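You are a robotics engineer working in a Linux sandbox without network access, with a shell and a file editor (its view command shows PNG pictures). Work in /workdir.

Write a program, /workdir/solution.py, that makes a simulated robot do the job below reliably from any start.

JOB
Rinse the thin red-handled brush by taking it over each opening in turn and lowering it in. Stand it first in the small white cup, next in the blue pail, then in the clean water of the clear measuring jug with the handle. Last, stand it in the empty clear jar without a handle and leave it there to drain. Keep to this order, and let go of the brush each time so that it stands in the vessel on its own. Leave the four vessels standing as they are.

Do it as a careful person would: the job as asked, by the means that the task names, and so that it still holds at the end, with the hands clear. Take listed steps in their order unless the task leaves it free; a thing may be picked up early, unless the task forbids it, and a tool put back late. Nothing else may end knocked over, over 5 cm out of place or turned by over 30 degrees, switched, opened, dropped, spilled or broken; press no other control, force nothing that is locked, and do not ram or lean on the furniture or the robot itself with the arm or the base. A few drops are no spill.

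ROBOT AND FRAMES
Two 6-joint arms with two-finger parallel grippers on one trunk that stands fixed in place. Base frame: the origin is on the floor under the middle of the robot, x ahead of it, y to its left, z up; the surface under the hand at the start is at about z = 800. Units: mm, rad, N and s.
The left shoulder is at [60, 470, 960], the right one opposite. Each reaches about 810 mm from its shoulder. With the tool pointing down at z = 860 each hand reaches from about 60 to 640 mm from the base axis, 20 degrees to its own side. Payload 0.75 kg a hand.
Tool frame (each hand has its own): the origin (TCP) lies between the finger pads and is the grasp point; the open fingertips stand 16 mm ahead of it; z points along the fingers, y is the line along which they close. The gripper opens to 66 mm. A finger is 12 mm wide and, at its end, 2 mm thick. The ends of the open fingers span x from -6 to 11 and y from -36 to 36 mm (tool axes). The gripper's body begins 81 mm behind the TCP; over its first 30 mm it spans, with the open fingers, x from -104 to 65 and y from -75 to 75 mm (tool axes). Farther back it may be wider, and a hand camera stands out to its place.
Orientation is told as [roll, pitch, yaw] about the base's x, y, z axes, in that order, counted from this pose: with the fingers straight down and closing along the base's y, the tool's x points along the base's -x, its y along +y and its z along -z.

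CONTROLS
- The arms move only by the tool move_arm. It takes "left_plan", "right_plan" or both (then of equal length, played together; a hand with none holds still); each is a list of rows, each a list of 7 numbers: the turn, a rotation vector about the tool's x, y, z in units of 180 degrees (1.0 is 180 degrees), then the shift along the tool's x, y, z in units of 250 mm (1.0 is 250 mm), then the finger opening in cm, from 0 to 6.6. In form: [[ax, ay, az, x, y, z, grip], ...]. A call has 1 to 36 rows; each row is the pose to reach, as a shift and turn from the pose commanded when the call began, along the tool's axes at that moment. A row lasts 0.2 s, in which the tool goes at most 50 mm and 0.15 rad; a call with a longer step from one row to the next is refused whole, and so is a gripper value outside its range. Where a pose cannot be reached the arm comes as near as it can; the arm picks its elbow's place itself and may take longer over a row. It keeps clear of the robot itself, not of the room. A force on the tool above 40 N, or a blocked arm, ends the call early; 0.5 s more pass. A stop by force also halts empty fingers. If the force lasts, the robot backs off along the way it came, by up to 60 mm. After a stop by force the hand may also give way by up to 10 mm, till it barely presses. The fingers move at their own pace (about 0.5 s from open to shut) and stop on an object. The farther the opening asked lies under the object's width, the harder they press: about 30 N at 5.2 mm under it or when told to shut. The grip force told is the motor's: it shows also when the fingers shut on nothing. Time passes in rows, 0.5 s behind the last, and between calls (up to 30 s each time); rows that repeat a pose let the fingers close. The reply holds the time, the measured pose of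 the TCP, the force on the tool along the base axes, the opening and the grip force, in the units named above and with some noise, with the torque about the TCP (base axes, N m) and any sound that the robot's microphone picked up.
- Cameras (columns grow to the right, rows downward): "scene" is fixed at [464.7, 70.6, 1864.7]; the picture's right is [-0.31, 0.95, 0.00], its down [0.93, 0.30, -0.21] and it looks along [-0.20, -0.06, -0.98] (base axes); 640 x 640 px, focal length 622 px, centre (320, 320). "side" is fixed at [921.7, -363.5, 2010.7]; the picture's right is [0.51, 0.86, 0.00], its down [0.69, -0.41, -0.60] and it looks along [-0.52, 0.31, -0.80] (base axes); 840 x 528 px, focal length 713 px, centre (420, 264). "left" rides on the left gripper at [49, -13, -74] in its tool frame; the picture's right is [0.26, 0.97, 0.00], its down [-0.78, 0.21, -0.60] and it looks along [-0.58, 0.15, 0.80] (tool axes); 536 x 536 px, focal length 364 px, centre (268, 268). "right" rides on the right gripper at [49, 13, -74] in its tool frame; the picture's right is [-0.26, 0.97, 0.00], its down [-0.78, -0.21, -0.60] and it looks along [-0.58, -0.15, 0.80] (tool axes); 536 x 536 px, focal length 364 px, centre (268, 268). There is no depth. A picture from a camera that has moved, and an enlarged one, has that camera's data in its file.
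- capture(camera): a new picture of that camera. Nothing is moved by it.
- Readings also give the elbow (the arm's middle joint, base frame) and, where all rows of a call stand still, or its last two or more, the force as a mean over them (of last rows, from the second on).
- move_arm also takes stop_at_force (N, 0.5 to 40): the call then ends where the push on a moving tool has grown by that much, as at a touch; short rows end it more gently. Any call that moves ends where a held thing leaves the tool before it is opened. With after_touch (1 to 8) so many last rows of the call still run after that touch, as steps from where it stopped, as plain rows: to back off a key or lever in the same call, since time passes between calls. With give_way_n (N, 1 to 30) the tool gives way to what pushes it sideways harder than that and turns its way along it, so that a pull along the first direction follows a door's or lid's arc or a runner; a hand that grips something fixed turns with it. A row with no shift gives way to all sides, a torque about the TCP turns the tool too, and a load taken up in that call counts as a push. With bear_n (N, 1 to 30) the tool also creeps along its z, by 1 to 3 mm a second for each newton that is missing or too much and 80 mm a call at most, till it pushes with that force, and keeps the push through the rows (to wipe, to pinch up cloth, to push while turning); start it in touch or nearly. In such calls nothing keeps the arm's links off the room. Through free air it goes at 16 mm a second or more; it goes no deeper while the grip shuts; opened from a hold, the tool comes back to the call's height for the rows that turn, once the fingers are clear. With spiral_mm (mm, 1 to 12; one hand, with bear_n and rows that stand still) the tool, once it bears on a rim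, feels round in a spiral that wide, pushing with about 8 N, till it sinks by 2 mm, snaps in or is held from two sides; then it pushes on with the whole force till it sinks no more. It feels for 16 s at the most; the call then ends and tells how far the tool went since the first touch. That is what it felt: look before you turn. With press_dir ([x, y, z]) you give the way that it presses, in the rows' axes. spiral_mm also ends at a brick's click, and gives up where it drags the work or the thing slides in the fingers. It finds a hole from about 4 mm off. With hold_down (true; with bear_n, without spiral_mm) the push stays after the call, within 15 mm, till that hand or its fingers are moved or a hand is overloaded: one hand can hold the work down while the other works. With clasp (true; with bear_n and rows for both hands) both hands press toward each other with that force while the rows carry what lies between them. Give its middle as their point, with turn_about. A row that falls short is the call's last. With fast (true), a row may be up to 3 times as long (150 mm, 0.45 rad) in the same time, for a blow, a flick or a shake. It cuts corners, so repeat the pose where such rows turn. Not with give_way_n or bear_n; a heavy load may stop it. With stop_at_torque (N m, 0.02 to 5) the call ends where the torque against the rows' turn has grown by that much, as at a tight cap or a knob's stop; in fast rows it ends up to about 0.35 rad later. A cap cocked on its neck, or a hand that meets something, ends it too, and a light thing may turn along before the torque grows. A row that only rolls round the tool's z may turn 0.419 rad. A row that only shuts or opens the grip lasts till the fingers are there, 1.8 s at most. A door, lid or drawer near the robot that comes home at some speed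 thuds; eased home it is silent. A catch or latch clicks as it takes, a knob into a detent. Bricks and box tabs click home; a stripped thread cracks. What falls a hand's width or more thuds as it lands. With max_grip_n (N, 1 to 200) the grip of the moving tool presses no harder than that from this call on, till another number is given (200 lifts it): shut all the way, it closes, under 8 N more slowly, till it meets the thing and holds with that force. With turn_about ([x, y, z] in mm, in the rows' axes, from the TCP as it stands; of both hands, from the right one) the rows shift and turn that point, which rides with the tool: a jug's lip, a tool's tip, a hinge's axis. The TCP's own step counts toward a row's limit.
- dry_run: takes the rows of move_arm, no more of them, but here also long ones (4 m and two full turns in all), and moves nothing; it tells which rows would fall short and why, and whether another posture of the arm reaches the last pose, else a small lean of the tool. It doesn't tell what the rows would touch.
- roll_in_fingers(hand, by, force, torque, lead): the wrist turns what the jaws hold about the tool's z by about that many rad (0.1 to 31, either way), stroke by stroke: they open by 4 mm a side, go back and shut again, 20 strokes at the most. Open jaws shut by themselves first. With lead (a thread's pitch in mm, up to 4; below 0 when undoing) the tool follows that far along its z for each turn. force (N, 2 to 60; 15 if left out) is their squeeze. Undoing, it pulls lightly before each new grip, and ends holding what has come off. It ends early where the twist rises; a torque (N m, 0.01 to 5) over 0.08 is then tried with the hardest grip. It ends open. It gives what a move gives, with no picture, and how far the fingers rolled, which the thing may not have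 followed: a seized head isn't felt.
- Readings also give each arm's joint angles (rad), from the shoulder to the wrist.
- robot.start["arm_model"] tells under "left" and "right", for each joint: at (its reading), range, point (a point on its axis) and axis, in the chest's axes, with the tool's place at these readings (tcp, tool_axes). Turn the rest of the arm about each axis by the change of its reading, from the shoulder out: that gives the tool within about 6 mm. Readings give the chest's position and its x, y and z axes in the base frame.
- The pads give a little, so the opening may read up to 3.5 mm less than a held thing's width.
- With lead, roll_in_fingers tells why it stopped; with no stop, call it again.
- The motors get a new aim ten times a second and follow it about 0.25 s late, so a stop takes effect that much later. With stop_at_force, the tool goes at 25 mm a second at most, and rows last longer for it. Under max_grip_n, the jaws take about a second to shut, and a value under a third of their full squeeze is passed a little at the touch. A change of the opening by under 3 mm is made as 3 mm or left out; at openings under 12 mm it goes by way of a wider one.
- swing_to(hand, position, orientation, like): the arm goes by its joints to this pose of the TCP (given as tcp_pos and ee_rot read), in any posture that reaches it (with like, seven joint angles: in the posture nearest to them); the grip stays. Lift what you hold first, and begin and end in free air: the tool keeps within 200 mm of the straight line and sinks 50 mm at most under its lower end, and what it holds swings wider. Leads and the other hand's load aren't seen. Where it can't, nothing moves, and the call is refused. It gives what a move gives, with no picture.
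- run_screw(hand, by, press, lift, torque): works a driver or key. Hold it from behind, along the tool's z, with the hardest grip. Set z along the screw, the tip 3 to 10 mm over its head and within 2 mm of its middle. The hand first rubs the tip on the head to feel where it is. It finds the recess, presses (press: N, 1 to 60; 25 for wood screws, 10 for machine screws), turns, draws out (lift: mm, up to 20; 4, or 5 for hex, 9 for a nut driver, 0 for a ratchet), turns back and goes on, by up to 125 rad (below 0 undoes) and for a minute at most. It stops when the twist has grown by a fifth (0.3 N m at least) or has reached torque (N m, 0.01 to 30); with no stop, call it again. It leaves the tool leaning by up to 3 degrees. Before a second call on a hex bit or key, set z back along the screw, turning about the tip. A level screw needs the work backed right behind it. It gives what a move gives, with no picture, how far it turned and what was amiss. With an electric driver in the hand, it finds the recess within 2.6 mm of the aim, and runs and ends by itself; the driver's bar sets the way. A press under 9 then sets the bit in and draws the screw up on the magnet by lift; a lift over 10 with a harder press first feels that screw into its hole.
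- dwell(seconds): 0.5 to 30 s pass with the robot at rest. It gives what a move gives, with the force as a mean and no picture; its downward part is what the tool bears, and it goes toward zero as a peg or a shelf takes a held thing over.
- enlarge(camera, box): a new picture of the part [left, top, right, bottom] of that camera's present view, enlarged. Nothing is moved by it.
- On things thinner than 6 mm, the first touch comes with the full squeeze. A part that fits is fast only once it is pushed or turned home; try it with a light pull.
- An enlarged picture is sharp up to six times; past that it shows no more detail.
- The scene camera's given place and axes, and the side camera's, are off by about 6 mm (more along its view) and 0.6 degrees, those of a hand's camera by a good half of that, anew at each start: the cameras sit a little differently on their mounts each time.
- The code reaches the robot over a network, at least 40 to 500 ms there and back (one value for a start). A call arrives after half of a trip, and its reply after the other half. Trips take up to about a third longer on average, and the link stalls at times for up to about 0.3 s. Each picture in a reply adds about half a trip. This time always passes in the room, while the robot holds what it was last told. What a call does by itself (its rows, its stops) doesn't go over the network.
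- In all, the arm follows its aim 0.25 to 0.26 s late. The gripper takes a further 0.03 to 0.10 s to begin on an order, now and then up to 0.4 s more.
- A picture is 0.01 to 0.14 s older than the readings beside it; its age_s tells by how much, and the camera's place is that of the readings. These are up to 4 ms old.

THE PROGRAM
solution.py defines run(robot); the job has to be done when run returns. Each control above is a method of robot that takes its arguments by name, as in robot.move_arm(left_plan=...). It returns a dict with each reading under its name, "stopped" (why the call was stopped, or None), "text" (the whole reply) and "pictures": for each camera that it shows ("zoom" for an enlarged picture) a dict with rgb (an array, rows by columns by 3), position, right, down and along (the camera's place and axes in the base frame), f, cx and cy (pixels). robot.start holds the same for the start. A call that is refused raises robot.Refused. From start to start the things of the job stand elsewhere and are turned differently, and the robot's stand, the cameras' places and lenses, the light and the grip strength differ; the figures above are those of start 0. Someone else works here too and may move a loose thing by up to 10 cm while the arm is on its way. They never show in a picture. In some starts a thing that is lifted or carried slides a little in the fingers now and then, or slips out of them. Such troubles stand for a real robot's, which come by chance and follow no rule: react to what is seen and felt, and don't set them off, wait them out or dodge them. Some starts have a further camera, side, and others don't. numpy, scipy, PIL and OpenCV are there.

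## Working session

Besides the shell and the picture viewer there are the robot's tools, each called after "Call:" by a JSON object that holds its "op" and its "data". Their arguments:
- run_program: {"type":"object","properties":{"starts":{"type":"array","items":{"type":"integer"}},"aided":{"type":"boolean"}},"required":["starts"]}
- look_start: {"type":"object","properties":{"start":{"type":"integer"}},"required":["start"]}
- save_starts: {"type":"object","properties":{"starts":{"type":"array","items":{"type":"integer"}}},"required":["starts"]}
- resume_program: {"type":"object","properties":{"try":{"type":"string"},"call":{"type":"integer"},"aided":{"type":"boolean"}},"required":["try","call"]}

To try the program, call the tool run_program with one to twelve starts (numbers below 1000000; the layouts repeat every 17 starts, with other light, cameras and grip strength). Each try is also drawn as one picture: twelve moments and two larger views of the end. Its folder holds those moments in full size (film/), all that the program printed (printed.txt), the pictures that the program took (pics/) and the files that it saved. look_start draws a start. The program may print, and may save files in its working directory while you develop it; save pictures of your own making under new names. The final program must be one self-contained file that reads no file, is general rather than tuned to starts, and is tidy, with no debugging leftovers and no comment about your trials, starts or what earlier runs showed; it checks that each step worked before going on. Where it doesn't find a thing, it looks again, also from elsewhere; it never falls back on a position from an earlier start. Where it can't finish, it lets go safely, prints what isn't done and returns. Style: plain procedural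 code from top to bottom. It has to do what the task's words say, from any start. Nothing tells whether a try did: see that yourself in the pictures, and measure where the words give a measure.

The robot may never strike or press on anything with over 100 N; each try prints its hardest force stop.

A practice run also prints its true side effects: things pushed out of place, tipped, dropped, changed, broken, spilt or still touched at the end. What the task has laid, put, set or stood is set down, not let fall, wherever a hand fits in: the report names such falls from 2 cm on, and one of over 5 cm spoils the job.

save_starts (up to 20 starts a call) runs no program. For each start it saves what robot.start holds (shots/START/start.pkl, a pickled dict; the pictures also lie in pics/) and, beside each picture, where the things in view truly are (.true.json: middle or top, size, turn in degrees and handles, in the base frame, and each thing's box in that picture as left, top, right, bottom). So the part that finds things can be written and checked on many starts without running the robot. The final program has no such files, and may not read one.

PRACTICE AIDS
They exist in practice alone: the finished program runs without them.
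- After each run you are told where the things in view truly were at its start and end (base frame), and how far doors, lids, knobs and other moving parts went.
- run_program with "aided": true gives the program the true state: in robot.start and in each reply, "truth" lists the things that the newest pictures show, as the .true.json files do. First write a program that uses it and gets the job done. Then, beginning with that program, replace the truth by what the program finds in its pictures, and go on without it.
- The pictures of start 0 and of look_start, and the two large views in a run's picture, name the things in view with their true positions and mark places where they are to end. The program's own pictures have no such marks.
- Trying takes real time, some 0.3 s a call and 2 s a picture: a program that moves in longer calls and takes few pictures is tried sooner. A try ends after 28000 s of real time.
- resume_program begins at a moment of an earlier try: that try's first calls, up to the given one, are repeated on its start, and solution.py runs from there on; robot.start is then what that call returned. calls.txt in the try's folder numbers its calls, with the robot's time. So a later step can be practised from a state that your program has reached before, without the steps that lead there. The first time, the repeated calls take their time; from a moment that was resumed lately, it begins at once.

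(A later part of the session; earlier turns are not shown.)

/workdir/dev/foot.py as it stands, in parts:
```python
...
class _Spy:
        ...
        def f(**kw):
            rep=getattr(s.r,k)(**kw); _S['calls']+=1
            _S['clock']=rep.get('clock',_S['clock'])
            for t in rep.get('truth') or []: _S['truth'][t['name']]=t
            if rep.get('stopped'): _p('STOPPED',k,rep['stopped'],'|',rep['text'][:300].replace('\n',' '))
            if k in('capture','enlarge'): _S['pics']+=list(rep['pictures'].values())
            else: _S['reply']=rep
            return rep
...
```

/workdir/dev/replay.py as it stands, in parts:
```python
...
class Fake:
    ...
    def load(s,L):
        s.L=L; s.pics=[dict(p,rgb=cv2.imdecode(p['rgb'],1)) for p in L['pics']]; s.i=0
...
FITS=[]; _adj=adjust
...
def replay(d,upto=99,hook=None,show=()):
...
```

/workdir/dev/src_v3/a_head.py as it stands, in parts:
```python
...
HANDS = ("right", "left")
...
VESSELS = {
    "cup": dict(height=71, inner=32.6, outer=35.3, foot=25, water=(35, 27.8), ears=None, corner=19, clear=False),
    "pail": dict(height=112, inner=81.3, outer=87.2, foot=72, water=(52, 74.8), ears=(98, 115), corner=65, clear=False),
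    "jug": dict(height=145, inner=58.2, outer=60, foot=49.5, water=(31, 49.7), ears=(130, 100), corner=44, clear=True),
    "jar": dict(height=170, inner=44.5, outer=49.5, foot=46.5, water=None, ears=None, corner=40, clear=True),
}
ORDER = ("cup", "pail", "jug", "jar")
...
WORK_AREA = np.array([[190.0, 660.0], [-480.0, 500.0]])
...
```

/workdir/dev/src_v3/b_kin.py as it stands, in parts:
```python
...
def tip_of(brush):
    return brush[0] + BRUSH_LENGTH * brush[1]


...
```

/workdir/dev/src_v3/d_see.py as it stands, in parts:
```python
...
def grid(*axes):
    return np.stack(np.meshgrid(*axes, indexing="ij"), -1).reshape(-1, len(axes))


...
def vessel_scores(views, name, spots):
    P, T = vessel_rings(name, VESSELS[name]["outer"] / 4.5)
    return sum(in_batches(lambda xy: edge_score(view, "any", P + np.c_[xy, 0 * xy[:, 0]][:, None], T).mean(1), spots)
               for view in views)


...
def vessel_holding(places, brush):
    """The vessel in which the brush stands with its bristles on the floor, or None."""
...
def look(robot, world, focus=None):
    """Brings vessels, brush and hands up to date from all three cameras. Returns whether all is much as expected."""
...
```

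View /workdir/dev/a.png

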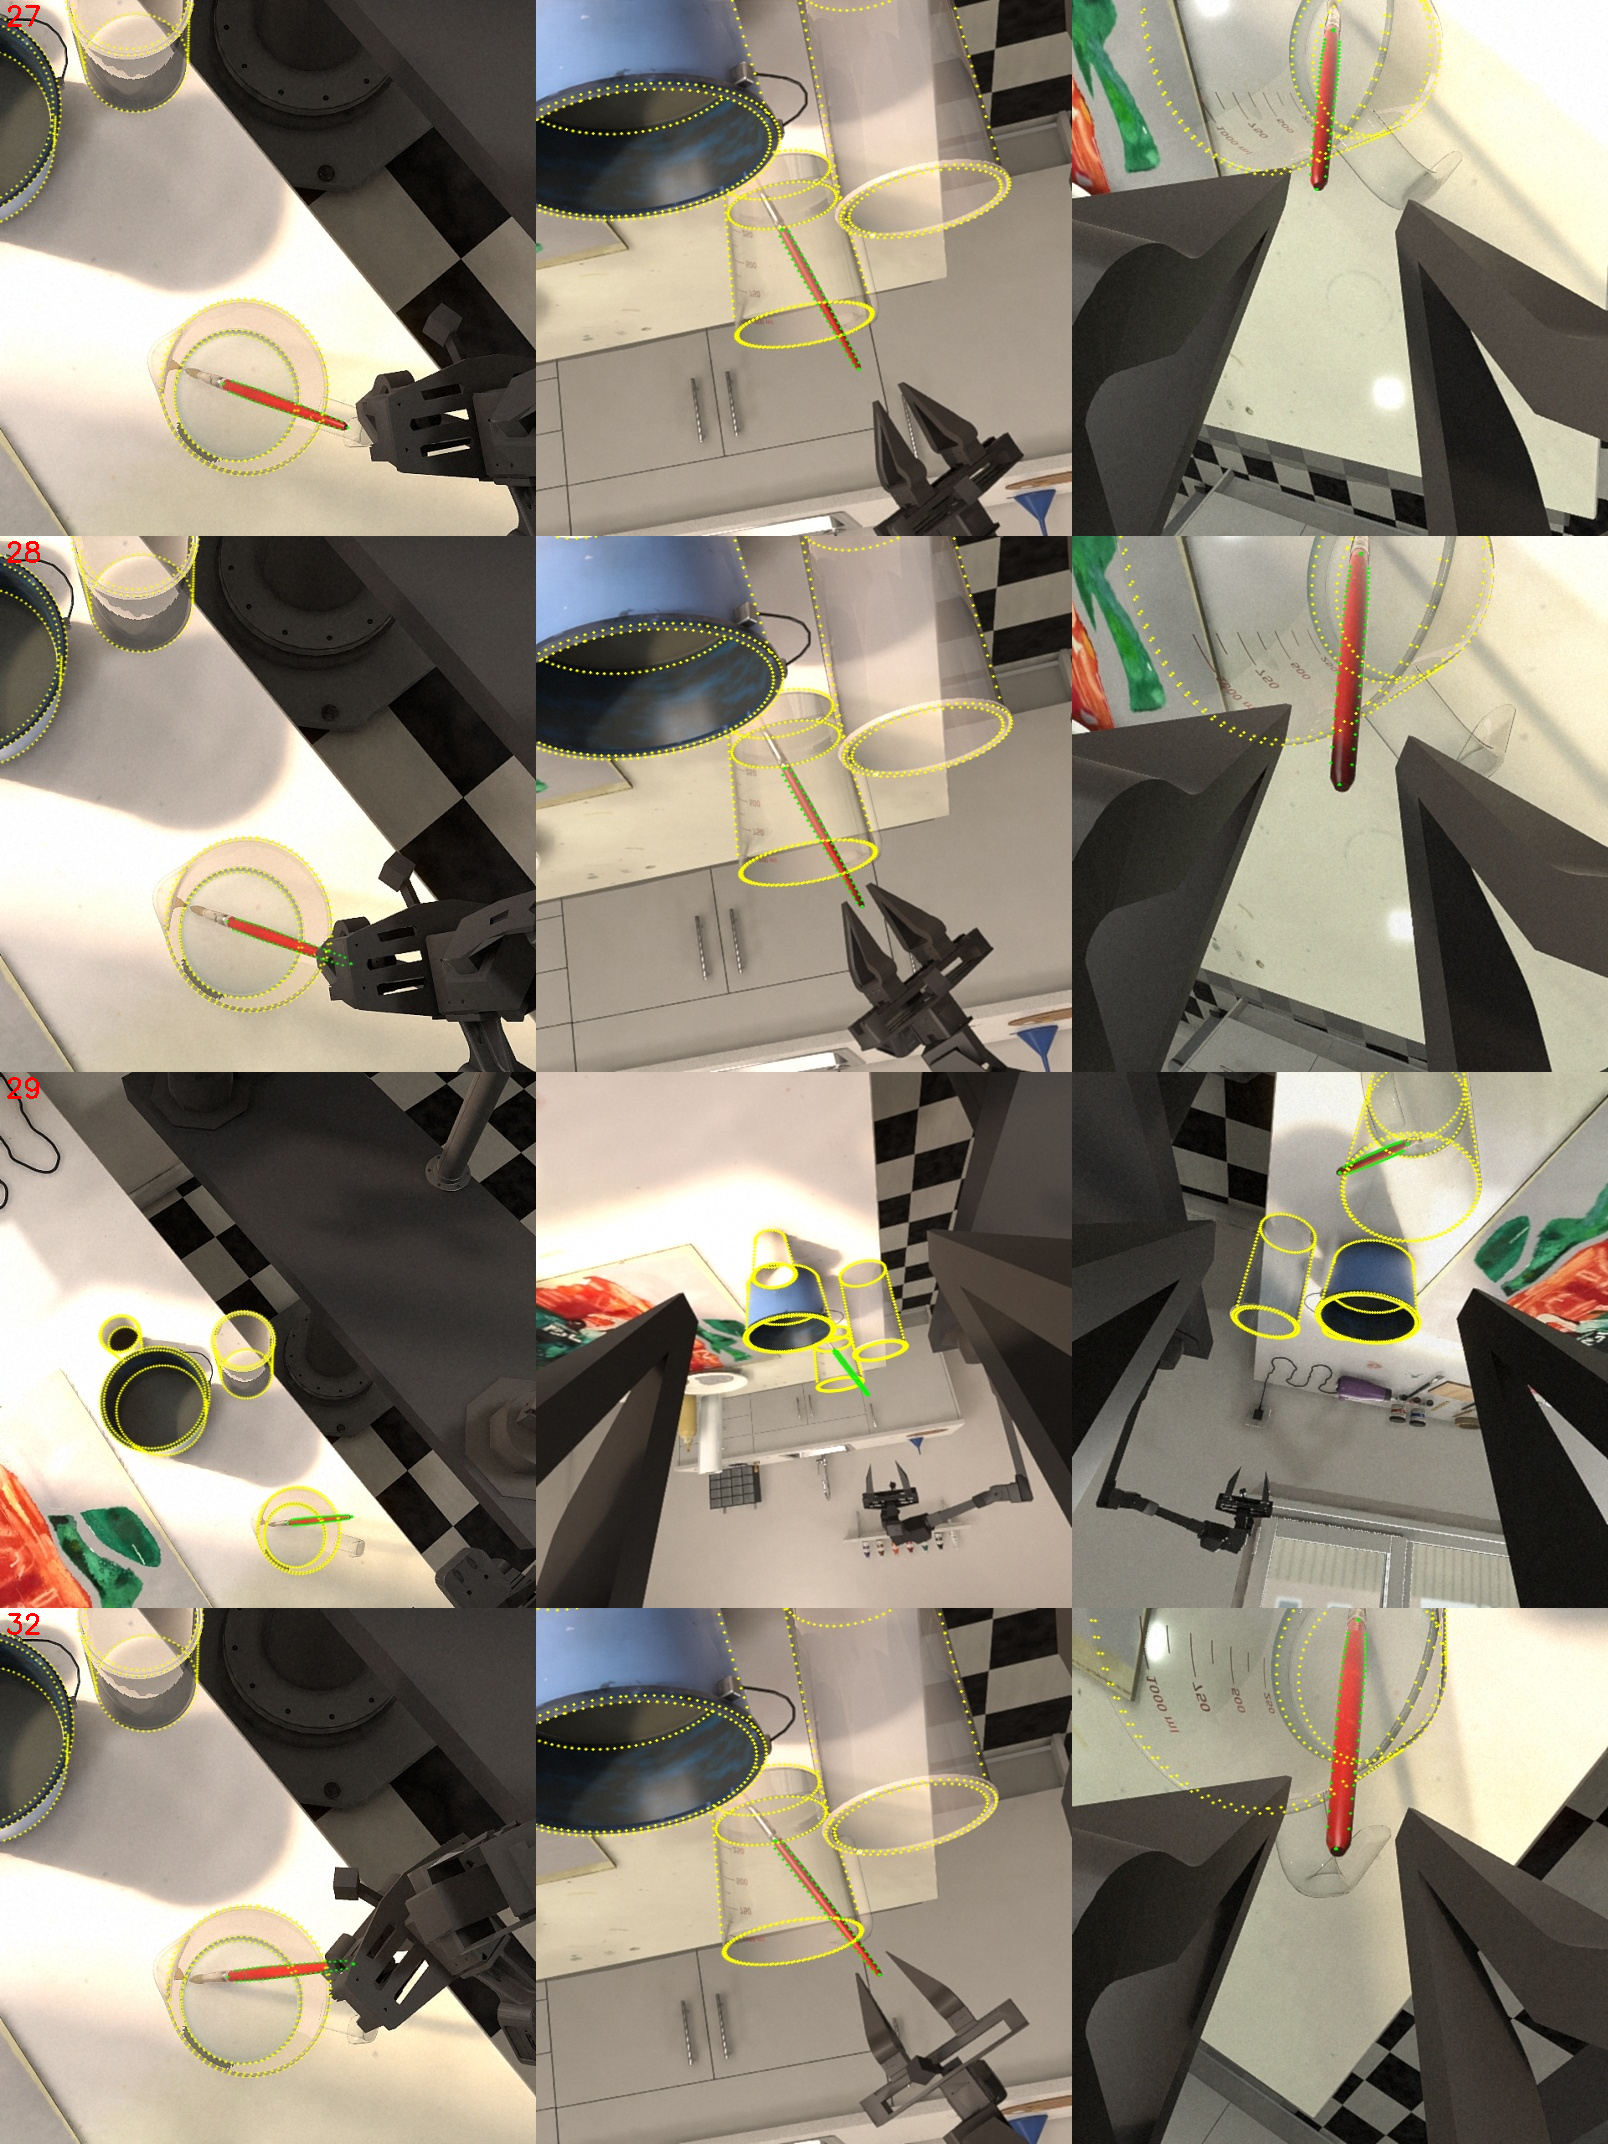

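```bash
cd /workdir; cat > dev/pinch.py <<'E'
import sys,re,os,numpy as np,collections
R=[]
for d in sys.argv[1:]:
    if not os.path.exists(d+'/log.txt'): continue
    t=open(d+'/log.txt').read().replace('\n            ',' | ')
    cur=None
    for l in t.split('\n'):
        m=re.search(r'plan_pick (\w+): (\w+) station (\d+) angle (-?\d+) roll (\d+)',l)
        if m: cur=dict(d=d[5:],to=m.group(1),st=int(m.group(3)),an=int(m.group(4)),roll=int(m.group(5)),w=[],ts=[],ang=[]); R.append(cur)
        if cur is None: continue
        m=re.search(r'set_fingers \w+ \w+ ([\d.]+)',l)
        if m: cur['w'].append(float(m.group(1)))
        m=re.search(r'held \[(.*?)\] (-?\d+) tipshift \[(.*?)\] w ([\d.]+)',l)
        if m:
            cur['w'].append(float(m.group(4))); cur['ts'].append(round(float(np.linalg.norm([float(v) for v in m.group(3).split()])))); cur['ang'].append(int(m.group(2)))
for r in sorted(R,key=lambda r:(r['to']=='cup',abs(r['an']),r['st'])):
    if r['w']: print(r['d'],r['to'],r['st'],r['an'],r['roll'],'w',r['w'],'ts',r['ts'],'ang',r['ang'])
E
python dev/pinch.py runs/010* runs/011* | grep -v 1016
```

```text
010_start1013 jar 10 15 180 w [5.9, 5.9, 5.9, 5.9, 5.9] ts [5, 1, 1, 2] ang [15, 15, 15, 15]
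010_start1020 jar 10 15 180 w [5.5, 5.5, 5.5, 5.5, 5.5] ts [1, 0, 1, 0] ang [15, 15, 15, 15]
010_start1026 jar 10 15 180 w [5.6, 5.6, 5.6, 5.6, 5.6] ts [7, 2, 1, 1] ang [15, 14, 14, 14]
011_start2004 jar 10 -15 0 w [5.5, 5.5, 5.5, 5.5, 5.5] ts [3, 3, 1, 1] ang [-16, -17, -16, -16]
011_start2006 jar 10 15 180 w [5.9, 5.9, 5.9, 5.9, 5.7] ts [1, 0, 1, 1] ang [15, 15, 15, 16]
010_start1019 jar 20 15 135 w [6.2, 6.2, 6.2, 6.2, 6.2, 6.2] ts [2, 3, 0, 1, 0] ang [14, 15, 15, 14, 14]
011_start2005 jar 20 15 120 w [0.0] ts [] ang []
011_start2005 jar 20 15 135 w [6.2, 6.2, 6.2, 6.2, 6.2] ts [1, 3, 3, 1] ang [15, 16, 16, 15]
011_start2009 jar 20 15 180 w [6.6, 6.4, 6.4, 6.4, 6.4] ts [1, 1, 0, 1] ang [15, 15, 15, 15]
011_start2000 pail 35 15 180 w [7.3, 7.3, 7.3, 7.3, 7.0] ts [4, 1, 1, 3] ang [16, 15, 16, 15]
010_start1012 jar 10 35 195 w [5.8, 5.4, 5.4, 5.4, 5.4] ts [2, 1, 2, 0] ang [35, 35, 35, 35]
010_start1018 jug 10 35 0 w [2.3, 2.3, 2.3, 2.3, 2.3, 2.3] ts [2, 24, 3, 2, 1] ang [35, 41, 40, 40, 40]
010_start1021 jar 10 35 195 w [5.6, 5.6, 5.6, 5.6, 5.6] ts [0, 0, 2, 1] ang [34, 34, 34, 34]
010_start1022 jug 10 -35 0 w [5.4, 5.3, 5.3, 5.3, 5.3] ts [6, 4, 2, 1] ang [-34, -34, -34, -34]
011_start2004 jug 10 35 0 w [5.5, 5.5, 5.5, 5.5, 5.5] ts [2, 5, 1, 1] ang [35, 36, 35, 35]
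011_start2007 jar 10 35 195 w [5.5, 5.5, 5.5, 5.5, 5.5] ts [2, 1, 2, 1] ang [34, 34, 34, 34]
011_start2011 jar 10 -35 15 w [5.6, 5.6, 5.6, 5.6, 5.6] ts [2, 3, 1, 5] ang [-35, -35, -35, -37]
010_start1015 pail 55 35 195 w [7.8, 7.8, 7.4, 7.4, 7.4, 7.4] ts [2, 9, 2, 2, 2] ang [35, 38, 38, 38, 38]
010_start1019 pail 55 35 255 w [7.7, 7.6, 7.8, 7.8, 7.8] ts [2, 2, 1, 4] ang [35, 34, 35, 36]
010_start1020 jug 55 35 180 w [7.6, 7.6, 7.6, 7.6, 7.6, 7.6, 7.6] ts [6, 2, 2, 4, 2, 2] ang [36, 37, 36, 37, 37, 38]
010_start1026 pail 55 35 195 w [8.0, 8.0, 7.6, 7.6, 7.6] ts [3, 2, 2, 0] ang [36, 37, 37, 37]
011_start2001 pail 55 35 195 w [7.6, 7.6, 7.6, 7.6, 7.6] ts [2, 1, 2, 2] ang [36, 36, 36, 36]
011_start2005 pail 55 35 255 w [7.4, 7.6, 7.6, 7.4, 7.4] ts [5, 3, 1, 1] ang [36, 35, 35, 35]
010_start1019 jug 75 35 180 w [8.2, 8.2, 8.2, 8.2, 8.2] ts [6, 2, 0, 2] ang [36, 37, 37, 37]
010_start1026 jug 75 35 195 w [8.3, 8.3, 8.3, 8.3, 8.3] ts [3, 1, 0, 2] ang [35, 35, 35, 36]
011_start2005 jug 75 35 180 w [8.1, 8.1, 8.1, 8.1, 6.2] ts [6, 3, 1, 1] ang [36, 36, 36, 36]
011_start2006 jug 75 35 180 w [9.0, 9.0, 9.0, 9.0, 9.0] ts [4, 2, 3, 2] ang [34, 35, 35, 36]
011_start2008 jug 75 35 180 w [8.4, 8.4, 8.4, 8.4, 8.4] ts [2, 3, 2, 1] ang [34, 34, 34, 34]
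011_start2010 jug 75 35 180 w [8.5, 8.5, 8.5, 8.1, 8.3] ts [3, 1, 1, 1] ang [35, 36, 35, 35]
010_start1013 jug 10 55 225 w [5.5, 5.5, 5.5, 5.5, 5.5] ts [2, 2, 3, 1] ang [55, 56, 56, 56]
011_start2000 jar 10 55 195 w [5.6, 5.6, 5.6, 5.6, 5.2, 5.2, 5.2] ts [2, 0, 2, 4, 1, 1] ang [55, 55, 54, 53, 53, 53]
011_start2002 jar 10 55 210 w [5.5, 5.5, 5.5, 5.5, 5.5] ts [5, 2, 1, 1] ang [56, 56, 56, 56]
010_start1015 jar 20 55 210 w [6.2, 6.2, 6.2, 6.2, 6.2] ts [2, 4, 2, 1] ang [55, 54, 54, 54]
010_start1017 jar 20 55 225 w [3.8, 3.8, 3.8, 3.8, 3.8] ts [4, 1, 1, 1] ang [55, 55, 55, 54]
010_start1018 jar 20 55 135 w [6.1, 6.1, 6.1, 6.1, 6.1] ts [1, 2, 1, 3] ang [55, 55, 56, 56]
010_start1022 jar 20 55 225 w [4.0, 4.0, 4.0, 3.9, 3.9] ts [2, 1, 3, 2] ang [54, 54, 54, 54]
011_start2001 jar 20 55 210 w [6.1, 6.1, 6.1, 6.1, 6.1] ts [2, 2, 2, 1] ang [54, 54, 54, 54]
011_start2003 jar 20 55 225 w [5.9, 5.9, 5.9, 5.9, 5.9] ts [3, 2, 1, 1] ang [55, 55, 55, 55]
011_start2008 jar 20 55 225 w [6.1, 6.1, 6.1, 6.1, 6.1] ts [2, 0, 1, 1] ang [55, 55, 55, 55]
011_start2010 jar 20 55 150 w [6.2, 6.2, 6.2, 6.2, 6.2] ts [1, 3, 1, 1] ang [55, 56, 56, 56]
010_start1012 pail 55 -55 0 w [7.7, 7.4, 7.4, 7.4, 7.4] ts [2, 4, 3, 1] ang [-55, -56, -55, -56]
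010_start1013 pail 55 55 180 w [7.8, 7.8, 7.4, 7.4, 7.4, 7.4] ts [3, 21, 1, 1, 0] ang [56, 47, 47, 48, 48]
010_start1020 pail 55 55 180 w [7.6, 7.6, 7.6, 7.6, 7.6] ts [2, 3, 2, 2] ang [55, 56, 57, 57]
010_start1021 pail 55 55 180 w [7.8, 7.8, 7.8, 7.7, 7.5] ts [2, 1, 1, 2] ang [56, 56, 57, 57]
010_start1021 jug 55 55 180 w [7.6, 7.6, 7.6, 7.6, 7.6] ts [3, 2, 2, 0] ang [55, 56, 55, 56]
011_start2000 jug 55 55 180 w [7.7, 7.7, 7.7, 7.7, 7.7] ts [3, 0, 1, 2] ang [55, 56, 55, 55]
011_start2002 pail 55 55 195 w [7.8, 7.8, 7.8, 7.8, 7.8] ts [3, 2, 2, 9] ang [56, 56, 56, 60]
011_start2006 pail 55 -55 0 w [7.7, 7.7, 7.7, 7.7, 7.7] ts [2, 2, 1, 2] ang [-55, -55, -56, -56]
011_start2007 pail 55 55 180 w [7.8, 7.8, 7.8, 7.8, 7.8] ts [1, 3, 1, 4] ang [55, 56, 56, 57]
011_start2007 jug 55 55 180 w [8.2, 8.2, 8.2, 8.2, 8.2] ts [2, 1, 3, 2] ang [55, 55, 54, 54]
011_start2009 pail 55 -55 0 w [7.6, 7.6, 7.4, 7.4, 7.4] ts [2, 9, 1, 0] ang [-55, -54, -54, -53]
011_start2011 pail 55 55 180 w [7.6, 7.6, 7.5, 7.5, 7.5, 7.5] ts [1, 2, 1, 6, 3] ang [55, 57, 57, 59, 60]
010_start1012 jug 75 -55 15 w [8.6, 8.3, 8.3, 8.3, 8.3] ts [2, 2, 4, 1] ang [-55, -55, -54, -55]
010_start1015 jug 75 -55 30 w [8.4, 8.4, 8.4, 8.1, 8.1] ts [3, 2, 1, 1] ang [-54, -54, -54, -54]
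010_start1017 pail 75 55 180 w [8.5, 8.5, 8.5, 8.5, 8.5] ts [2, 2, 3, 2] ang [56, 55, 55, 55]
010_start1017 jug 75 -55 15 w [7.8, 7.8, 7.8, 7.8, 7.8] ts [2, 1, 1, 4] ang [-55, -54, -54, -55]
010_start1018 pail 75 55 195 w [8.6, 8.6, 8.6, 8.6, 8.6] ts [1, 1, 2, 1] ang [56, 55, 55, 56]
010_start1022 pail 75 55 180 w [8.5, 8.5, 8.5, 8.5, 8.4] ts [2, 2, 1, 3] ang [55, 55, 54, 55]
011_start2001 jug 75 -55 30 w [8.4, 8.4, 8.4, 8.4, 8.4] ts [1, 1, 1, 2] ang [-55, -55, -54, -55]
011_start2002 jug 75 -55 15 w [7.6, 7.6, 7.6, 7.6, 7.4] ts [2, 1, 1, 1] ang [-54, -54, -53, -54]
011_start2003 pail 75 55 180 w [8.2, 8.2, 8.2, 8.2, 8.2, 8.2, 8.2] ts [3, 11, 1, 9, 11, 1] ang [55, 53, 53, 56, 61, 62]
011_start2003 jug 75 -55 15 w [7.4, 7.4, 7.0, 7.0, 7.0] ts [1, 1, 1, 1] ang [-54, -54, -53, -53]
011_start2004 pail 75 55 195 w [8.4, 8.4, 8.4, 8.4, 8.4] ts [2, 2, 2, 1] ang [55, 55, 56, 56]
011_start2008 pail 75 -55 0 w [8.4, 8.4, 8.4, 8.4, 8.4] ts [1, 2, 2, 0] ang [-55, -55, -54, -55]
011_start2009 jug 75 -55 30 w [8.7, 8.7, 8.7, 8.7, 8.7] ts [2, 2, 2, 1] ang [-55, -55, -55, -56]
011_start2011 jug 75 -55 30 w [8.6, 8.6, 8.6, 8.6, 8.6] ts [1, 1, 2, 0] ang [-55, -56, -55, -55]
010_start1013 pail 55 75 165 w [6.3, 6.3, 6.3, 6.3, 5.9] ts [3, 2, 1, 2] ang [75, 76, 77, 77]
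011_start2010 pail 55 75 180 w [7.6, 7.6, 7.6, 7.6, 7.6] ts [1, 1, 1, 1] ang [75, 76, 76, 76]
010_start1020 cup 65 -55 0 w [7.8, 7.8, 7.8, 7.8, 8.0] ts [1, 1, 1, 2] ang [-55, -55, -55, -56]
011_start2006 cup 65 -55 0 w [8.1, 8.1, 8.1, 8.1, 8.1] ts [3, 1, 0, 0] ang [-55, -55, -55, -55]
010_start1019 cup 90 -55 0 w [8.9, 8.9, 8.9, 8.8, 8.8] ts [2, 2, 2, 2] ang [-56, -56, -56, -57]
011_start2005 cup 90 -55 0 w [8.7, 8.7, 8.7, 8.7, 8.7] ts [1, 1, 1, 1] ang [-55, -55, -55, -56]
010_start1026 cup 92 -68 0 w [8.7, 8.7, 8.7, 8.7, 8.7] ts [10, 2, 1, 1] ang [-72, -72, -72, -72]
011_start2002 cup 92 -68 0 w [9.0, 9.0, 9.0, 9.0, 9.0] ts [6, 3, 1, 1] ang [-70, -68, -68, -68]
011_start2010 cup 92 68 180 w [8.7, 8.7, 8.7, 8.5, 8.5] ts [4, 1, 1, 3] ang [69, 69, 69, 70]
011_start2011 cup 92 68 180 w [8.7, 8.7, 8.7, 8.7, 8.7] ts [1, 3, 1, 0] ang [68, 69, 68, 68]
010_start1018 cup 112 -68 0 w [8.8, 8.8, 8.8, 8.8, 8.8] ts [3, 1, 1, 1] ang [-69, -69, -69, -69]
011_start2004 cup 112 -68 0 w [8.6, 8.6, 8.6, 8.6, 8.6] ts [2, 1, 1, 1] ang [-68, -68, -68, -68]
010_start1017 cup 94 -80 0 w [8.8, 8.8, 8.8, 8.8, 8.8] ts [2, 1, 7, 1] ang [-80, -80, -82, -82]
010_start1021 cup 94 -80 0 w [9.0, 9.0, 9.0, 9.0, 9.0] ts [2, 1, 9, 1] ang [-80, -80, -79, -80]
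010_start1022 cup 94 80 180 w [8.7, 8.6, 8.6, 8.6, 8.6] ts [1, 3, 3, 3] ang [80, 81, 82, 83]
011_start2000 cup 94 80 180 w [8.8, 8.8, 8.8, 8.8, 8.8] ts [3, 1, 1, 1] ang [81, 81, 81, 81]
011_start2003 cup 94 80 180 w [9.0, 9.0, 9.0, 9.0, 9.0] ts [3, 1, 1, 0] ang [81, 81, 81, 81]
011_start2007 cup 94 -80 0 w [8.9, 8.9, 8.9, 8.9, 8.9] ts [3, 4, 1, 1] ang [-81, -80, -79, -80]
011_start2008 cup 94 80 180 w [8.7, 8.7, 8.7, 8.7, 8.7, 8.7, 8.7] ts [3, 6, 2, 5, 1, 2] ang [80, 82, 83, 82, 81, 83]
011_start2009 cup 94 -80 0 w [9.0, 9.0, 9.0, 9.0, 9.0] ts [1, 3, 1, 2] ang [-80, -80, -80, -81]
010_start1012 cup 114 80 180 w [8.6, 8.6, 8.6, 8.6, 8.6] ts [1, 2, 2, 2] ang [80, 80, 80, 81]
010_start1013 cup 114 80 180 w [8.9, 8.9, 8.9, 8.9, 8.9, 8.9, 8.9, 8.9, 8.9, 8.9, 8.9, 8.9] ts [3, 1, 0, 6, 11, 15, 14, 2, 0, 7, 3] ang [81, 82, 82, 85, 91, 97, 103, 103, 103, 103, 103]
010_start1015 cup 114 80 180 w [9.0, 9.0, 8.7, 8.7, 8.7, 8.7] ts [13, 1, 1, 2, 8] ang [87, 86, 86, 86, 84]
011_start2001 cup 114 80 180 w [8.7, 8.7, 8.7, 8.7, 8.7] ts [2, 2, 1, 1] ang [80, 80, 80, 80]
```

```bash
cd /workdir; cat dev/replay.py; cat dev/ed.py; df -h . | tail -1; du -sh runs
```

```text
# chained replay of recorded looks:  python dev/replay.py tag dir...
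import sys,os
os.environ['OMP_NUM_THREADS']=os.environ['OPENBLAS_NUM_THREADS']='1'
exec(open('/workdir/dev/lib.py').read())
cv2.setNumThreads(1)
import copy
class Fake:
    def __init__(s,lens): s.start=dict(pictures=lens)
    def load(s,L):
        s.L=L; s.pics=[dict(p,rgb=cv2.imdecode(p['rgb'],1)) for p in L['pics']]; s.i=0
    def dwell(s,seconds): return s.L['reply']
    def capture(s,camera,box=None):
        p=s.pics[('scene','right','left').index(camera)]; return dict(pictures={camera:p,'zoom':p})
    enlarge=capture
FITS=[]; _adj=adjust
def adjust(views,*a,**k):
    r=_adj(views,*a,**k)
    if len(views)>1: FITS.append(r)
    return r
def replay(d,upto=99,hook=None,show=()):
    out=[]; world=None
    for n in range(1,upto+1):
        f=f'{d}/look{n:02d}.pkl'
        if not os.path.exists(f): break
        L=pickle.load(open(f,'rb')); w0=L['world']
        if world is None:
            world=copy.deepcopy(w0); rb=Fake(None); rb.load(L); rb.start['pictures']=dict(zip(('scene','right','left'),rb.pics))
            for a in world['arms'].values(): a.update(errors=[],unsure=2.8,seen_at=np.zeros(6))
        rb.load(L)
        for h,a in world['arms'].items():
            b=w0['arms'][h]
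            if b['held'] is None and a['held'] is not None:
                a['held']=None
                v=vessel_holding(world['places'],world['brush']) if world['brush'] else None
                if v: world['brush']=leaning_brush(world['places'],v,lean_of(world['brush'][1])[0],VESSELS[v]['corner'])
            elif b['held'] is not None and a['held'] is None: a['held']=b['held']
            a['opening']=b['opening']
        if hook: hook(n,world,rb,L)
        before=copy.deepcopy(world); FITS.clear(); t0=time.process_time()
        ok=look(rb,world,L['focus']); t0=time.process_time()-t0
        tr=list(L['truth'].values()); tb,tx=truebrush(tr),truexy(tr); br=world['brush']
        r=dict(d=d,n=n,ok=ok,t=t0,found=br is not None,held=None,focus=L['focus'] is not None)
        fit=[f for f in FITS if f['places'] is world['places']][0]; r['sup']=fit['support']; r['strain']=fit['strain']; r['vis']=fit['visible']; r['doubt']=[v['doubt'][3] for v in fit['views']]; r['hold']=[v['holder'] is not None for v in fit['views']]; r['ev']={k:vessel_scores(fit['views'],k,xy[None])[0] for k,xy in world['places'].items()}
        if tb is not None and tx:
            v=min(tx,key=lambda v:np.linalg.norm(tx[v]-tip_of(tb)[:2])); g=np.r_[world['places'].get(v,tx[v])-tx[v],0]; r['v']=v
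            r['g']={v:world['places'][v]-tx[v] for v in tx if v in world['places']}
            err=lambda b:np.r_[b[0]-tb[0]-g,tip_of(b)-tip_of(tb)-g]
            if br is not None: r['err']=err(br)
            r['alts']=[(round(f['support'][:,4].sum()),round(np.abs(err(f['brush'])).max()),round(f['strain'])) for f in FITS if f['brush'] is not None]
        for h,a in world['arms'].items():
            if a['held'] is not None: r['held']=np.r_[a['held'][0]-before['arms'][h]['held'][0],tip_of(a['held'])-tip_of(before['arms'][h]['held'])]
        r['fix']=np.array([v['fix'][:6] for v in fit['views']])*[1,1,1,57,57,57]
        out.append(r)
        if n in show:
            cv2.imwrite(f'/workdir/dev/show{list(show).index(n)}.png',np.hstack([cv2.resize(draw(p['rgb'],v,fit['places'],fit['brush']),(536,536),interpolation=cv2.INTER_AREA) for p,v in zip(rb.pics,fit['views'])])[...,::-1])
    return out
def line(r):
    np.set_printoptions(precision=1)
    return '%s %2d %s %s err %s held %s sup %s ves %s vis %s alts %s'%(r['d'][5:],r['n'],r['ok'],r.get('v'),r.get('err'),r['held'],r['sup'][:,4].round().astype(int),r['sup'][:,:4].sum(1).round().astype(int),r['vis'].astype(int),r.get('alts'))
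if __name__=='__main__' and len(sys.argv)>2:
    from multiprocessing import Pool
    with Pool(2) as p: R=sum(p.map(replay,sys.argv[2:],1),[])
    pickle.dump(R,open(f'/workdir/dev/R_{sys.argv[1]}.pkl','wb'))
    E=np.array([r['err'] for r in R if 'err' in r]); m=np.maximum(np.linalg.norm(E[:,:3],axis=1),np.linalg.norm(E[:,3:],axis=1))
    print(len(R),'notfound',sum(not r['found'] for r in R),'notok',sum(not r['ok'] for r in R),'rms',np.sqrt((E**2).mean(0)),'mean',E.mean(0),'pct',np.percentile(m,[50,75,90,97,100]),'t %.1f'%np.mean([r['t'] for r in R]))
    for r in R:
        if not r['found'] or ('err' in r and np.abs(r['err']).max()>6) or (not r['ok'] and r['n']>1): print(' '.join(line(r).split()))
def sub(f,a,b,n=1):
    s=open(f).read(); assert s.count(a)>=1,(f,a); open(f,'w').write(s.replace(a,b) if n==0 else s.replace(a,b,n))
H,K,S,P,J=['/workdir/src/%s.py'%n for n in ('a_head','b_kin','d_see','c_plan','e_job')]
/dev/vda        252G  5.5G   76G   7% /
3.9G	runs
```

```bash
cd /workdir; cat > dev/moved.py <<'E'
# offline: the belief about one thing is put off by up to 10 cm before a recorded look
import sys
ds=sys.argv[1:]; sys.argv=sys.argv[:1]
exec(open('/workdir/dev/replay.py').read())
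for d in ds:
    rng=np.random.default_rng(int(d.split('start')[1]))
    N=len(glob.glob(d+'/look*.pkl'))
    L1=pickle.load(open(f'{d}/look01.pkl','rb')); rb=Fake(None); rb.load(L1); rb.start['pictures']=dict(zip(('scene','right','left'),rb.pics))
    for n in range(2,N):
        L=pickle.load(open(f'{d}/look{n:02d}.pkl','rb')); ref=pickle.load(open(f'{d}/look{n+1:02d}.pkl','rb'))['world']
        w=copy.deepcopy(L['world']); rb.load(L)
        held=any(a['held'] is not None for a in w['arms'].values())
        src=None if held else vessel_holding(w['places'],w['brush'])
        if not held and src is None: what='brush'
        elif L['focus'] and len(L['focus'])==3: what=min(w['places'],key=lambda k:np.linalg.norm(w['places'][k]-L['focus'][2][:2]))
        elif src and rng.random()<.7: what=src
        else: what=rng.choice(ORDER)
        if what!='brush' and what not in w['places']: continue
        for _ in range(50):
            a=rng.uniform(0,7); v=rng.uniform(18,100)*np.array([np.cos(a),np.sin(a)])
            if what=='brush' or all(np.linalg.norm(w['places'][what]+v-xy)>VESSELS[what]['outer']+VESSELS[k]['outer'] for k,xy in w['places'].items() if k!=what): break
        if what!='brush': w['places'][what]=w['places'][what]+v
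        if what in('brush',src): w['brush']=w['brush'][0]+np.r_[v,0],w['brush'][1]
        ok=look(rb,w,L['focus'])
        e={k:round(np.linalg.norm(w['places'][k]-ref['places'][k])) for k in w['places'] if k in ref['places'] and np.linalg.norm(w['places'][k]-ref['places'][k])>3}
        be=None if w['brush'] is None else round(np.linalg.norm(w['brush'][0]-ref['brush'][0]))
        he=max(np.linalg.norm(w['arms'][h]['shift']-ref['arms'][h]['shift']) for h in HANDS)
        print(d[5:],n,what,'held' if held else src,'focus',L['focus'] and len(L['focus']),'by %.0f'%np.linalg.norm(v),'ok',ok,'err',e,'seen',what in w['seen'],'brush',be,'hand %.0f'%he,'BAD' if e or ok else '',flush=True)
E
(ls -d runs/011* | head -6 | timeout 570 xargs -P2 -n1 python dev/moved.py) > dev/moved.txt; wc -l dev/moved.txt; grep BAD dev/moved.txt; awk '{print $(NF-2),$NF}' dev/moved.txt | sort | uniq -c | sort -k2,2n | tail -30
```

```text
202 dev/moved.txt
011_start2001 5 jug held focus 2 by 36 ok True err {'jug': 36} seen False brush 0 hand 0 BAD
011_start2001 6 cup held focus 3 by 99 ok True err {'cup': 99} seen False brush 0 hand 0 BAD
011_start2001 7 cup held focus 3 by 26 ok True err {'cup': 25} seen False brush 4 hand 3 BAD
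011_start2001 8 cup held focus 3 by 31 ok True err {'cup': 30} seen False brush 20 hand 2 BAD
011_start2000 10 cup cup focus None by 82 ok False err {'cup': 82} seen False brush None hand 1 BAD
011_start2001 10 jar cup focus None by 88 ok False err {'jar': 3} seen True brush 0 hand 1 BAD
011_start2000 12 jar cup focus 2 by 65 ok True err {'jar': 65} seen False brush 0 hand 0 BAD
011_start2000 22 jug held focus 3 by 21 ok True err {'jug': 19} seen False brush 1 hand 1 BAD
011_start2000 23 jug held focus 3 by 55 ok True err {'jug': 56} seen False brush 2 hand 2 BAD
011_start2000 24 jug held focus 3 by 52 ok True err {'jug': 52} seen False brush 23 hand 0 BAD
011_start2000 26 jug jug focus None by 36 ok True err {'jug': 36} seen False brush 37 hand 2 BAD
011_start2000 30 jar held focus 3 by 76 ok True err {'jar': 77} seen False brush 0 hand 0 BAD
011_start2000 32 jar held focus 3 by 76 ok True err {'jar': 78} seen False brush 1 hand 1 BAD
011_start2000 33 jar held focus 3 by 38 ok False err {'jar': 3} seen True brush 2 hand 2 BAD
011_start2002 6 cup held focus 3 by 27 ok True err {'cup': 27} seen False brush 0 hand 0 BAD
011_start2003 6 cup held focus 3 by 20 ok True err {'cup': 4} seen True brush 0 hand 0 BAD
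011_start2002 7 cup held focus 3 by 86 ok True err {'cup': 85} seen False brush 0 hand 0 BAD
011_start2003 7 cup held focus 3 by 47 ok True err {'cup': 48} seen False brush 1 hand 1 BAD
011_start2002 8 cup held focus 3 by 29 ok True err {'cup': 27} seen False brush 19 hand 0 BAD
011_start2003 11 cup cup focus 3 by 88 ok False err {'cup': 86} seen False brush None hand 5 BAD
011_start2003 12 cup cup focus 2 by 50 ok False err {'cup': 50} seen False brush 4 hand 1 BAD
011_start2002 11 cup cup focus 3 by 65 ok False err {'cup': 65} seen False brush None hand 2 BAD
011_start2002 12 cup cup focus 2 by 74 ok False err {'cup': 72} seen False brush None hand 1 BAD
011_start2003 31 pail held focus 2 by 43 ok True err {'pail': 42} seen False brush 0 hand 3 BAD
011_start2004 8 cup held focus 3 by 68 ok True err {'cup': 68} seen False brush 20 hand 0 BAD
011_start2005 13 jug held focus 2 by 95 ok True err {'jug': 94} seen False brush 0 hand 0 BAD
011_start2005 26 jug jug focus None by 60 ok False err {'jug': 60} seen False brush 3 hand 3 BAD
      2 1 2
      2 1 3
      6 1 0
     11 1 1
      1 2 0
      1 2 3
      1 2 5
      2 2 2
      2 3 2
      1 4 3
      2 4 1
      1 6 2
      2 6 0
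      1 7 1
      3 7 0
      2 8 0
      1 13 0
      1 13 2
      1 15 0
      2 18 0
      1 19 1
      2 20 0
      1 21 0
      1 22 0
      1 22 1
      1 23 0
      1 28 0
      1 30 0
      1 35 1
      1 36 0
```

```bash
cd /workdir; cat > dev/evid.py <<'E'
import sys
ds=sys.argv[1:]; sys.argv=sys.argv[:1]
exec(open('/workdir/dev/replay.py').read())
for d in ds:
    N=len(glob.glob(d+'/look*.pkl'))
    L1=pickle.load(open(f'{d}/look01.pkl','rb')); rb=Fake(None); rb.load(L1); rb.start['pictures']=dict(zip(('scene','right','left'),rb.pics))
    for n in range(2,N+1):
        L=pickle.load(open(f'{d}/look{n:02d}.pkl','rb'))
        w=copy.deepcopy(L['world']); rb.load(L)
        held=any(a['held'] is not None for a in w['arms'].values())
        src=None if held else vessel_holding(w['places'],w['brush'])
        if held and L['focus'] and len(L['focus'])==3: what=min(w['places'],key=lambda k:np.linalg.norm(w['places'][k]-L['focus'][2][:2]))
        elif src: what=src
        else: continue
        FITS.clear(); ok=look(rb,w,L['focus'])
        fit=[f for f in FITS if f['places'] is w['places']][0]
        xy=w['places'][what]; V=fit['views']
        own=[vessel_scores([v],what,xy[None])[0] for v in V]
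        spots=grid(*(np.arange(low, high, 2.5) for low, high in WORK_AREA)); r=np.linalg.norm(spots-xy,axis=1); spots=spots[(r<200)&(r>12)]
        sc=vessel_scores(V,what,spots)
        free=np.all([np.linalg.norm(spots-o,axis=1)>VESSELS[what]['foot']+VESSELS[k]['foot'] for k,o in w['places'].items() if k!=what],0)
        print(d[5:],n,what,'held' if held else 'src','tipz %.0f'%(tip_of(w['brush'])[2]-800),'own',np.round(own,2),'sum %.2f'%sum(own),'rival %.2f p90 %.2f'%(sc[free].max(),np.percentile(sc,90)),'sup',fit['support'][:,ORDER.index(what)].round(),flush=True)
E
(ls -d runs/011* | timeout 570 xargs -P2 -n1 python dev/evid.py) > dev/evid.txt; wc -l dev/evid.txt; python - <<'E'
import re,numpy as np
R=[(float(re.search(r'sum (\S+)',l).group(1)),float(re.search(r'rival (\S+)',l).group(1)),l) for l in open('/workdir/dev/evid.txt')]
for s,r,l in sorted(R)[:45]: print(l.strip())
print(np.percentile([r for s,r,l in R],[50,90,99,100]))
for s,r,l in sorted(R,key=lambda x:-x[1])[:12]: print(l.strip())
E
```

```text
301 dev/evid.txt
011_start2002 12 cup src tipz 3 own [0.   0.   0.12] sum 0.13 rival 0.38 p90 0.13 sup [0. 0. 8.]
011_start2002 11 cup src tipz 3 own [0.   0.   0.15] sum 0.15 rival 0.36 p90 0.13 sup [ 0.  0. 15.]
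011_start2010 12 cup src tipz 3 own [0.06 0.   0.16] sum 0.22 rival 0.31 p90 0.13 sup [ 1.  0. 13.]
011_start2004 8 cup held tipz 4 own [0.05 0.   0.2 ] sum 0.26 rival 0.29 p90 0.11 sup [13.  1. 20.]
011_start2002 8 cup held tipz 4 own [0.04 0.08 0.15] sum 0.27 rival 0.36 p90 0.11 sup [ 6.  9. 22.]
011_start2008 6 cup held tipz 116 own [0.02 0.   0.29] sum 0.31 rival 0.27 p90 0.09 sup [ 4.  0. 30.]
011_start2002 7 cup held tipz 22 own [0.07 0.07 0.19] sum 0.33 rival 0.35 p90 0.12 sup [ 5.  8. 23.]
011_start2000 30 jar held tipz 211 own [0.13 0.2  0.  ] sum 0.34 rival 0.23 p90 0.11 sup [ 9. 35.  0.]
011_start2000 22 jug held tipz 184 own [0.01 0.35 0.  ] sum 0.36 rival 0.27 p90 0.13 sup [ 1. 81.  0.]
011_start2003 12 cup src tipz 3 own [0.   0.15 0.21] sum 0.36 rival 0.31 p90 0.11 sup [ 0. 19. 27.]
011_start2002 6 cup held tipz 121 own [0.17 0.   0.21] sum 0.38 rival 0.41 p90 0.11 sup [13.  0. 18.]
011_start2003 11 cup src tipz 3 own [0.   0.14 0.25] sum 0.39 rival 0.35 p90 0.12 sup [ 0. 21. 27.]
011_start2001 6 cup held tipz 110 own [0.   0.   0.41] sum 0.41 rival 0.31 p90 0.06 sup [ 0.  0. 48.]
011_start2001 8 cup held tipz 4 own [0.03 0.35 0.04] sum 0.43 rival 0.45 p90 0.16 sup [ 4. 40. 11.]
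011_start2005 26 jug src tipz 3 own [0.03 0.22 0.19] sum 0.44 rival 0.24 p90 0.09 sup [  4. 115.  38.]
011_start2009 8 cup held tipz 4 own [0.06 0.05 0.33] sum 0.44 rival 0.24 p90 0.06 sup [ 8.  7. 36.]
011_start2000 23 jug held tipz 25 own [0.04 0.3  0.11] sum 0.45 rival 0.22 p90 0.12 sup [ 5. 51. 16.]
011_start2010 11 cup src tipz 3 own [0.31 0.   0.15] sum 0.45 rival 0.33 p90 0.14 sup [32.  0. 12.]
011_start2000 24 jug held tipz 3 own [0.08 0.27 0.11] sum 0.46 rival 0.21 p90 0.11 sup [ 7. 53. 21.]
011_start2000 32 jar held tipz 211 own [0.1  0.36 0.  ] sum 0.46 rival 0.26 p90 0.11 sup [ 6. 71.  0.]
011_start2008 26 jug held tipz 3 own [0.15 0.17 0.14] sum 0.47 rival 0.20 p90 0.10 sup [24. 35. 20.]
011_start2011 6 cup held tipz 113 own [0.   0.   0.47] sum 0.47 rival 0.25 p90 0.08 sup [ 0.  0. 46.]
011_start2003 6 cup held tipz 116 own [0.07 0.   0.41] sum 0.48 rival 0.24 p90 0.08 sup [ 5.  0. 28.]
011_start2008 10 cup held tipz 4 own [0.25 0.17 0.07] sum 0.49 rival 0.28 p90 0.12 sup [23. 12.  4.]
011_start2007 8 cup held tipz 3 own [-0.    0.05  0.44] sum 0.49 rival 0.30 p90 0.08 sup [ 0.  6. 47.]
011_start2011 11 cup src tipz 3 own [0.02 0.   0.48] sum 0.50 rival 0.27 p90 0.11 sup [ 3.  0. 43.]
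011_start2006 8 cup held tipz 3 own [0.01 0.08 0.42] sum 0.50 rival 0.36 p90 0.11 sup [ 1.  5. 42.]
011_start2003 7 cup held tipz 28 own [0.05 0.08 0.37] sum 0.50 rival 0.43 p90 0.14 sup [ 2.  7. 32.]
011_start2001 7 cup held tipz 30 own [0.01 0.2  0.3 ] sum 0.51 rival 0.34 p90 0.11 sup [ 3. 23. 32.]
011_start2008 32 jar held tipz 210 own [0.37 0.15 0.  ] sum 0.52 rival 0.24 p90 0.10 sup [58. 22.  0.]
011_start2008 24 jug held tipz 191 own [0.29 0.18 0.05] sum 0.52 rival 0.32 p90 0.13 sup [48. 45.  7.]
011_start2009 7 cup held tipz 27 own [0.09 0.09 0.35] sum 0.53 rival 0.24 p90 0.06 sup [ 9. 12. 38.]
011_start2008 28 jug src tipz 3 own [0.15 0.14 0.24] sum 0.53 rival 0.27 p90 0.09 sup [22. 59. 38.]
011_start2007 7 cup held tipz 26 own [0.01 0.07 0.45] sum 0.53 rival 0.34 p90 0.09 sup [ 2.  7. 59.]
011_start2008 25 jug held tipz 26 own [0.16 0.18 0.2 ] sum 0.54 rival 0.23 p90 0.11 sup [25. 35. 25.]
011_start2008 9 cup held tipz 27 own [0.35 0.03 0.15] sum 0.54 rival 0.33 p90 0.11 sup [42.  4. 11.]
011_start2006 7 cup held tipz 27 own [0.01 0.12 0.41] sum 0.54 rival 0.35 p90 0.12 sup [ 1. 12. 42.]
011_start2000 7 cup held tipz 21 own [0.07 0.06 0.43] sum 0.55 rival 0.45 p90 0.14 sup [11.  6. 45.]
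011_start2007 16 pail held tipz 4 own [0.02 0.14 0.41] sum 0.56 rival 0.40 p90 0.11 sup [  0.  34. 123.]
011_start2000 28 jug src tipz 3 own [0.12 0.37 0.08] sum 0.57 rival 0.27 p90 0.12 sup [27. 79. 13.]
011_start2010 7 cup held tipz 26 own [0.27 0.06 0.24] sum 0.57 rival 0.37 p90 0.12 sup [24.  5. 21.]
011_start2008 12 cup src tipz 3 own [0.34 0.19 0.05] sum 0.58 rival 0.25 p90 0.11 sup [45. 17.  9.]
011_start2011 7 cup held tipz 27 own [0.01 0.09 0.48] sum 0.58 rival 0.28 p90 0.09 sup [ 1. 12. 47.]
011_start2000 26 jug src tipz 2 own [0.12 0.27 0.19] sum 0.58 rival 0.30 p90 0.12 sup [ 20. 100.  39.]
011_start2008 14 cup src tipz 3 own [0.   0.45 0.13] sum 0.58 rival 0.31 p90 0.10 sup [ 0. 49.  8.]
[0.45 0.77 1.15 1.43]
011_start2000 17 pail src tipz 3 own [0.85 0.42 0.54] sum 1.81 rival 1.43 p90 0.26 sup [251. 110. 132.]
011_start2000 15 pail held tipz 26 own [0.78 0.41 0.52] sum 1.71 rival 1.28 p90 0.22 sup [213.  88. 132.]
011_start2000 16 pail held tipz 2 own [0.76 0.32 0.45] sum 1.53 rival 1.18 p90 0.27 sup [214.  70. 116.]
011_start2000 14 pail held tipz 134 own [0.87 0.16 0.55] sum 1.58 rival 1.15 p90 0.21 sup [232.  17. 131.]
011_start2001 14 pail held tipz 144 own [0.62 0.22 0.54] sum 1.38 rival 0.97 p90 0.14 sup [170.  56. 144.]
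011_start2010 17 pail src tipz 3 own [0.56 0.27 0.54] sum 1.37 rival 0.97 p90 0.18 sup [144.  48. 144.]
011_start2009 17 pail src tipz 3 own [0.63 0.41 0.54] sum 1.57 rival 0.96 p90 0.12 sup [180.  77. 160.]
011_start2004 19 pail src tipz 3 own [0.81 0.57 0.16] sum 1.54 rival 0.94 p90 0.17 sup [206.  99.  59.]
011_start2010 14 pail held tipz 147 own [0.69 0.   0.55] sum 1.23 rival 0.93 p90 0.11 sup [163.   0. 156.]
011_start2004 20 pail src tipz 3 own [0.78 0.58 0.16] sum 1.53 rival 0.92 p90 0.15 sup [202.  80.  60.]
011_start2000 18 pail src tipz 2 own [0.74 0.42 0.42] sum 1.59 rival 0.89 p90 0.15 sup [248. 106. 124.]
011_start2003 20 pail src tipz 3 own [0.68 0.46 0.43] sum 1.57 rival 0.89 p90 0.15 sup [211. 145.  95.]
```

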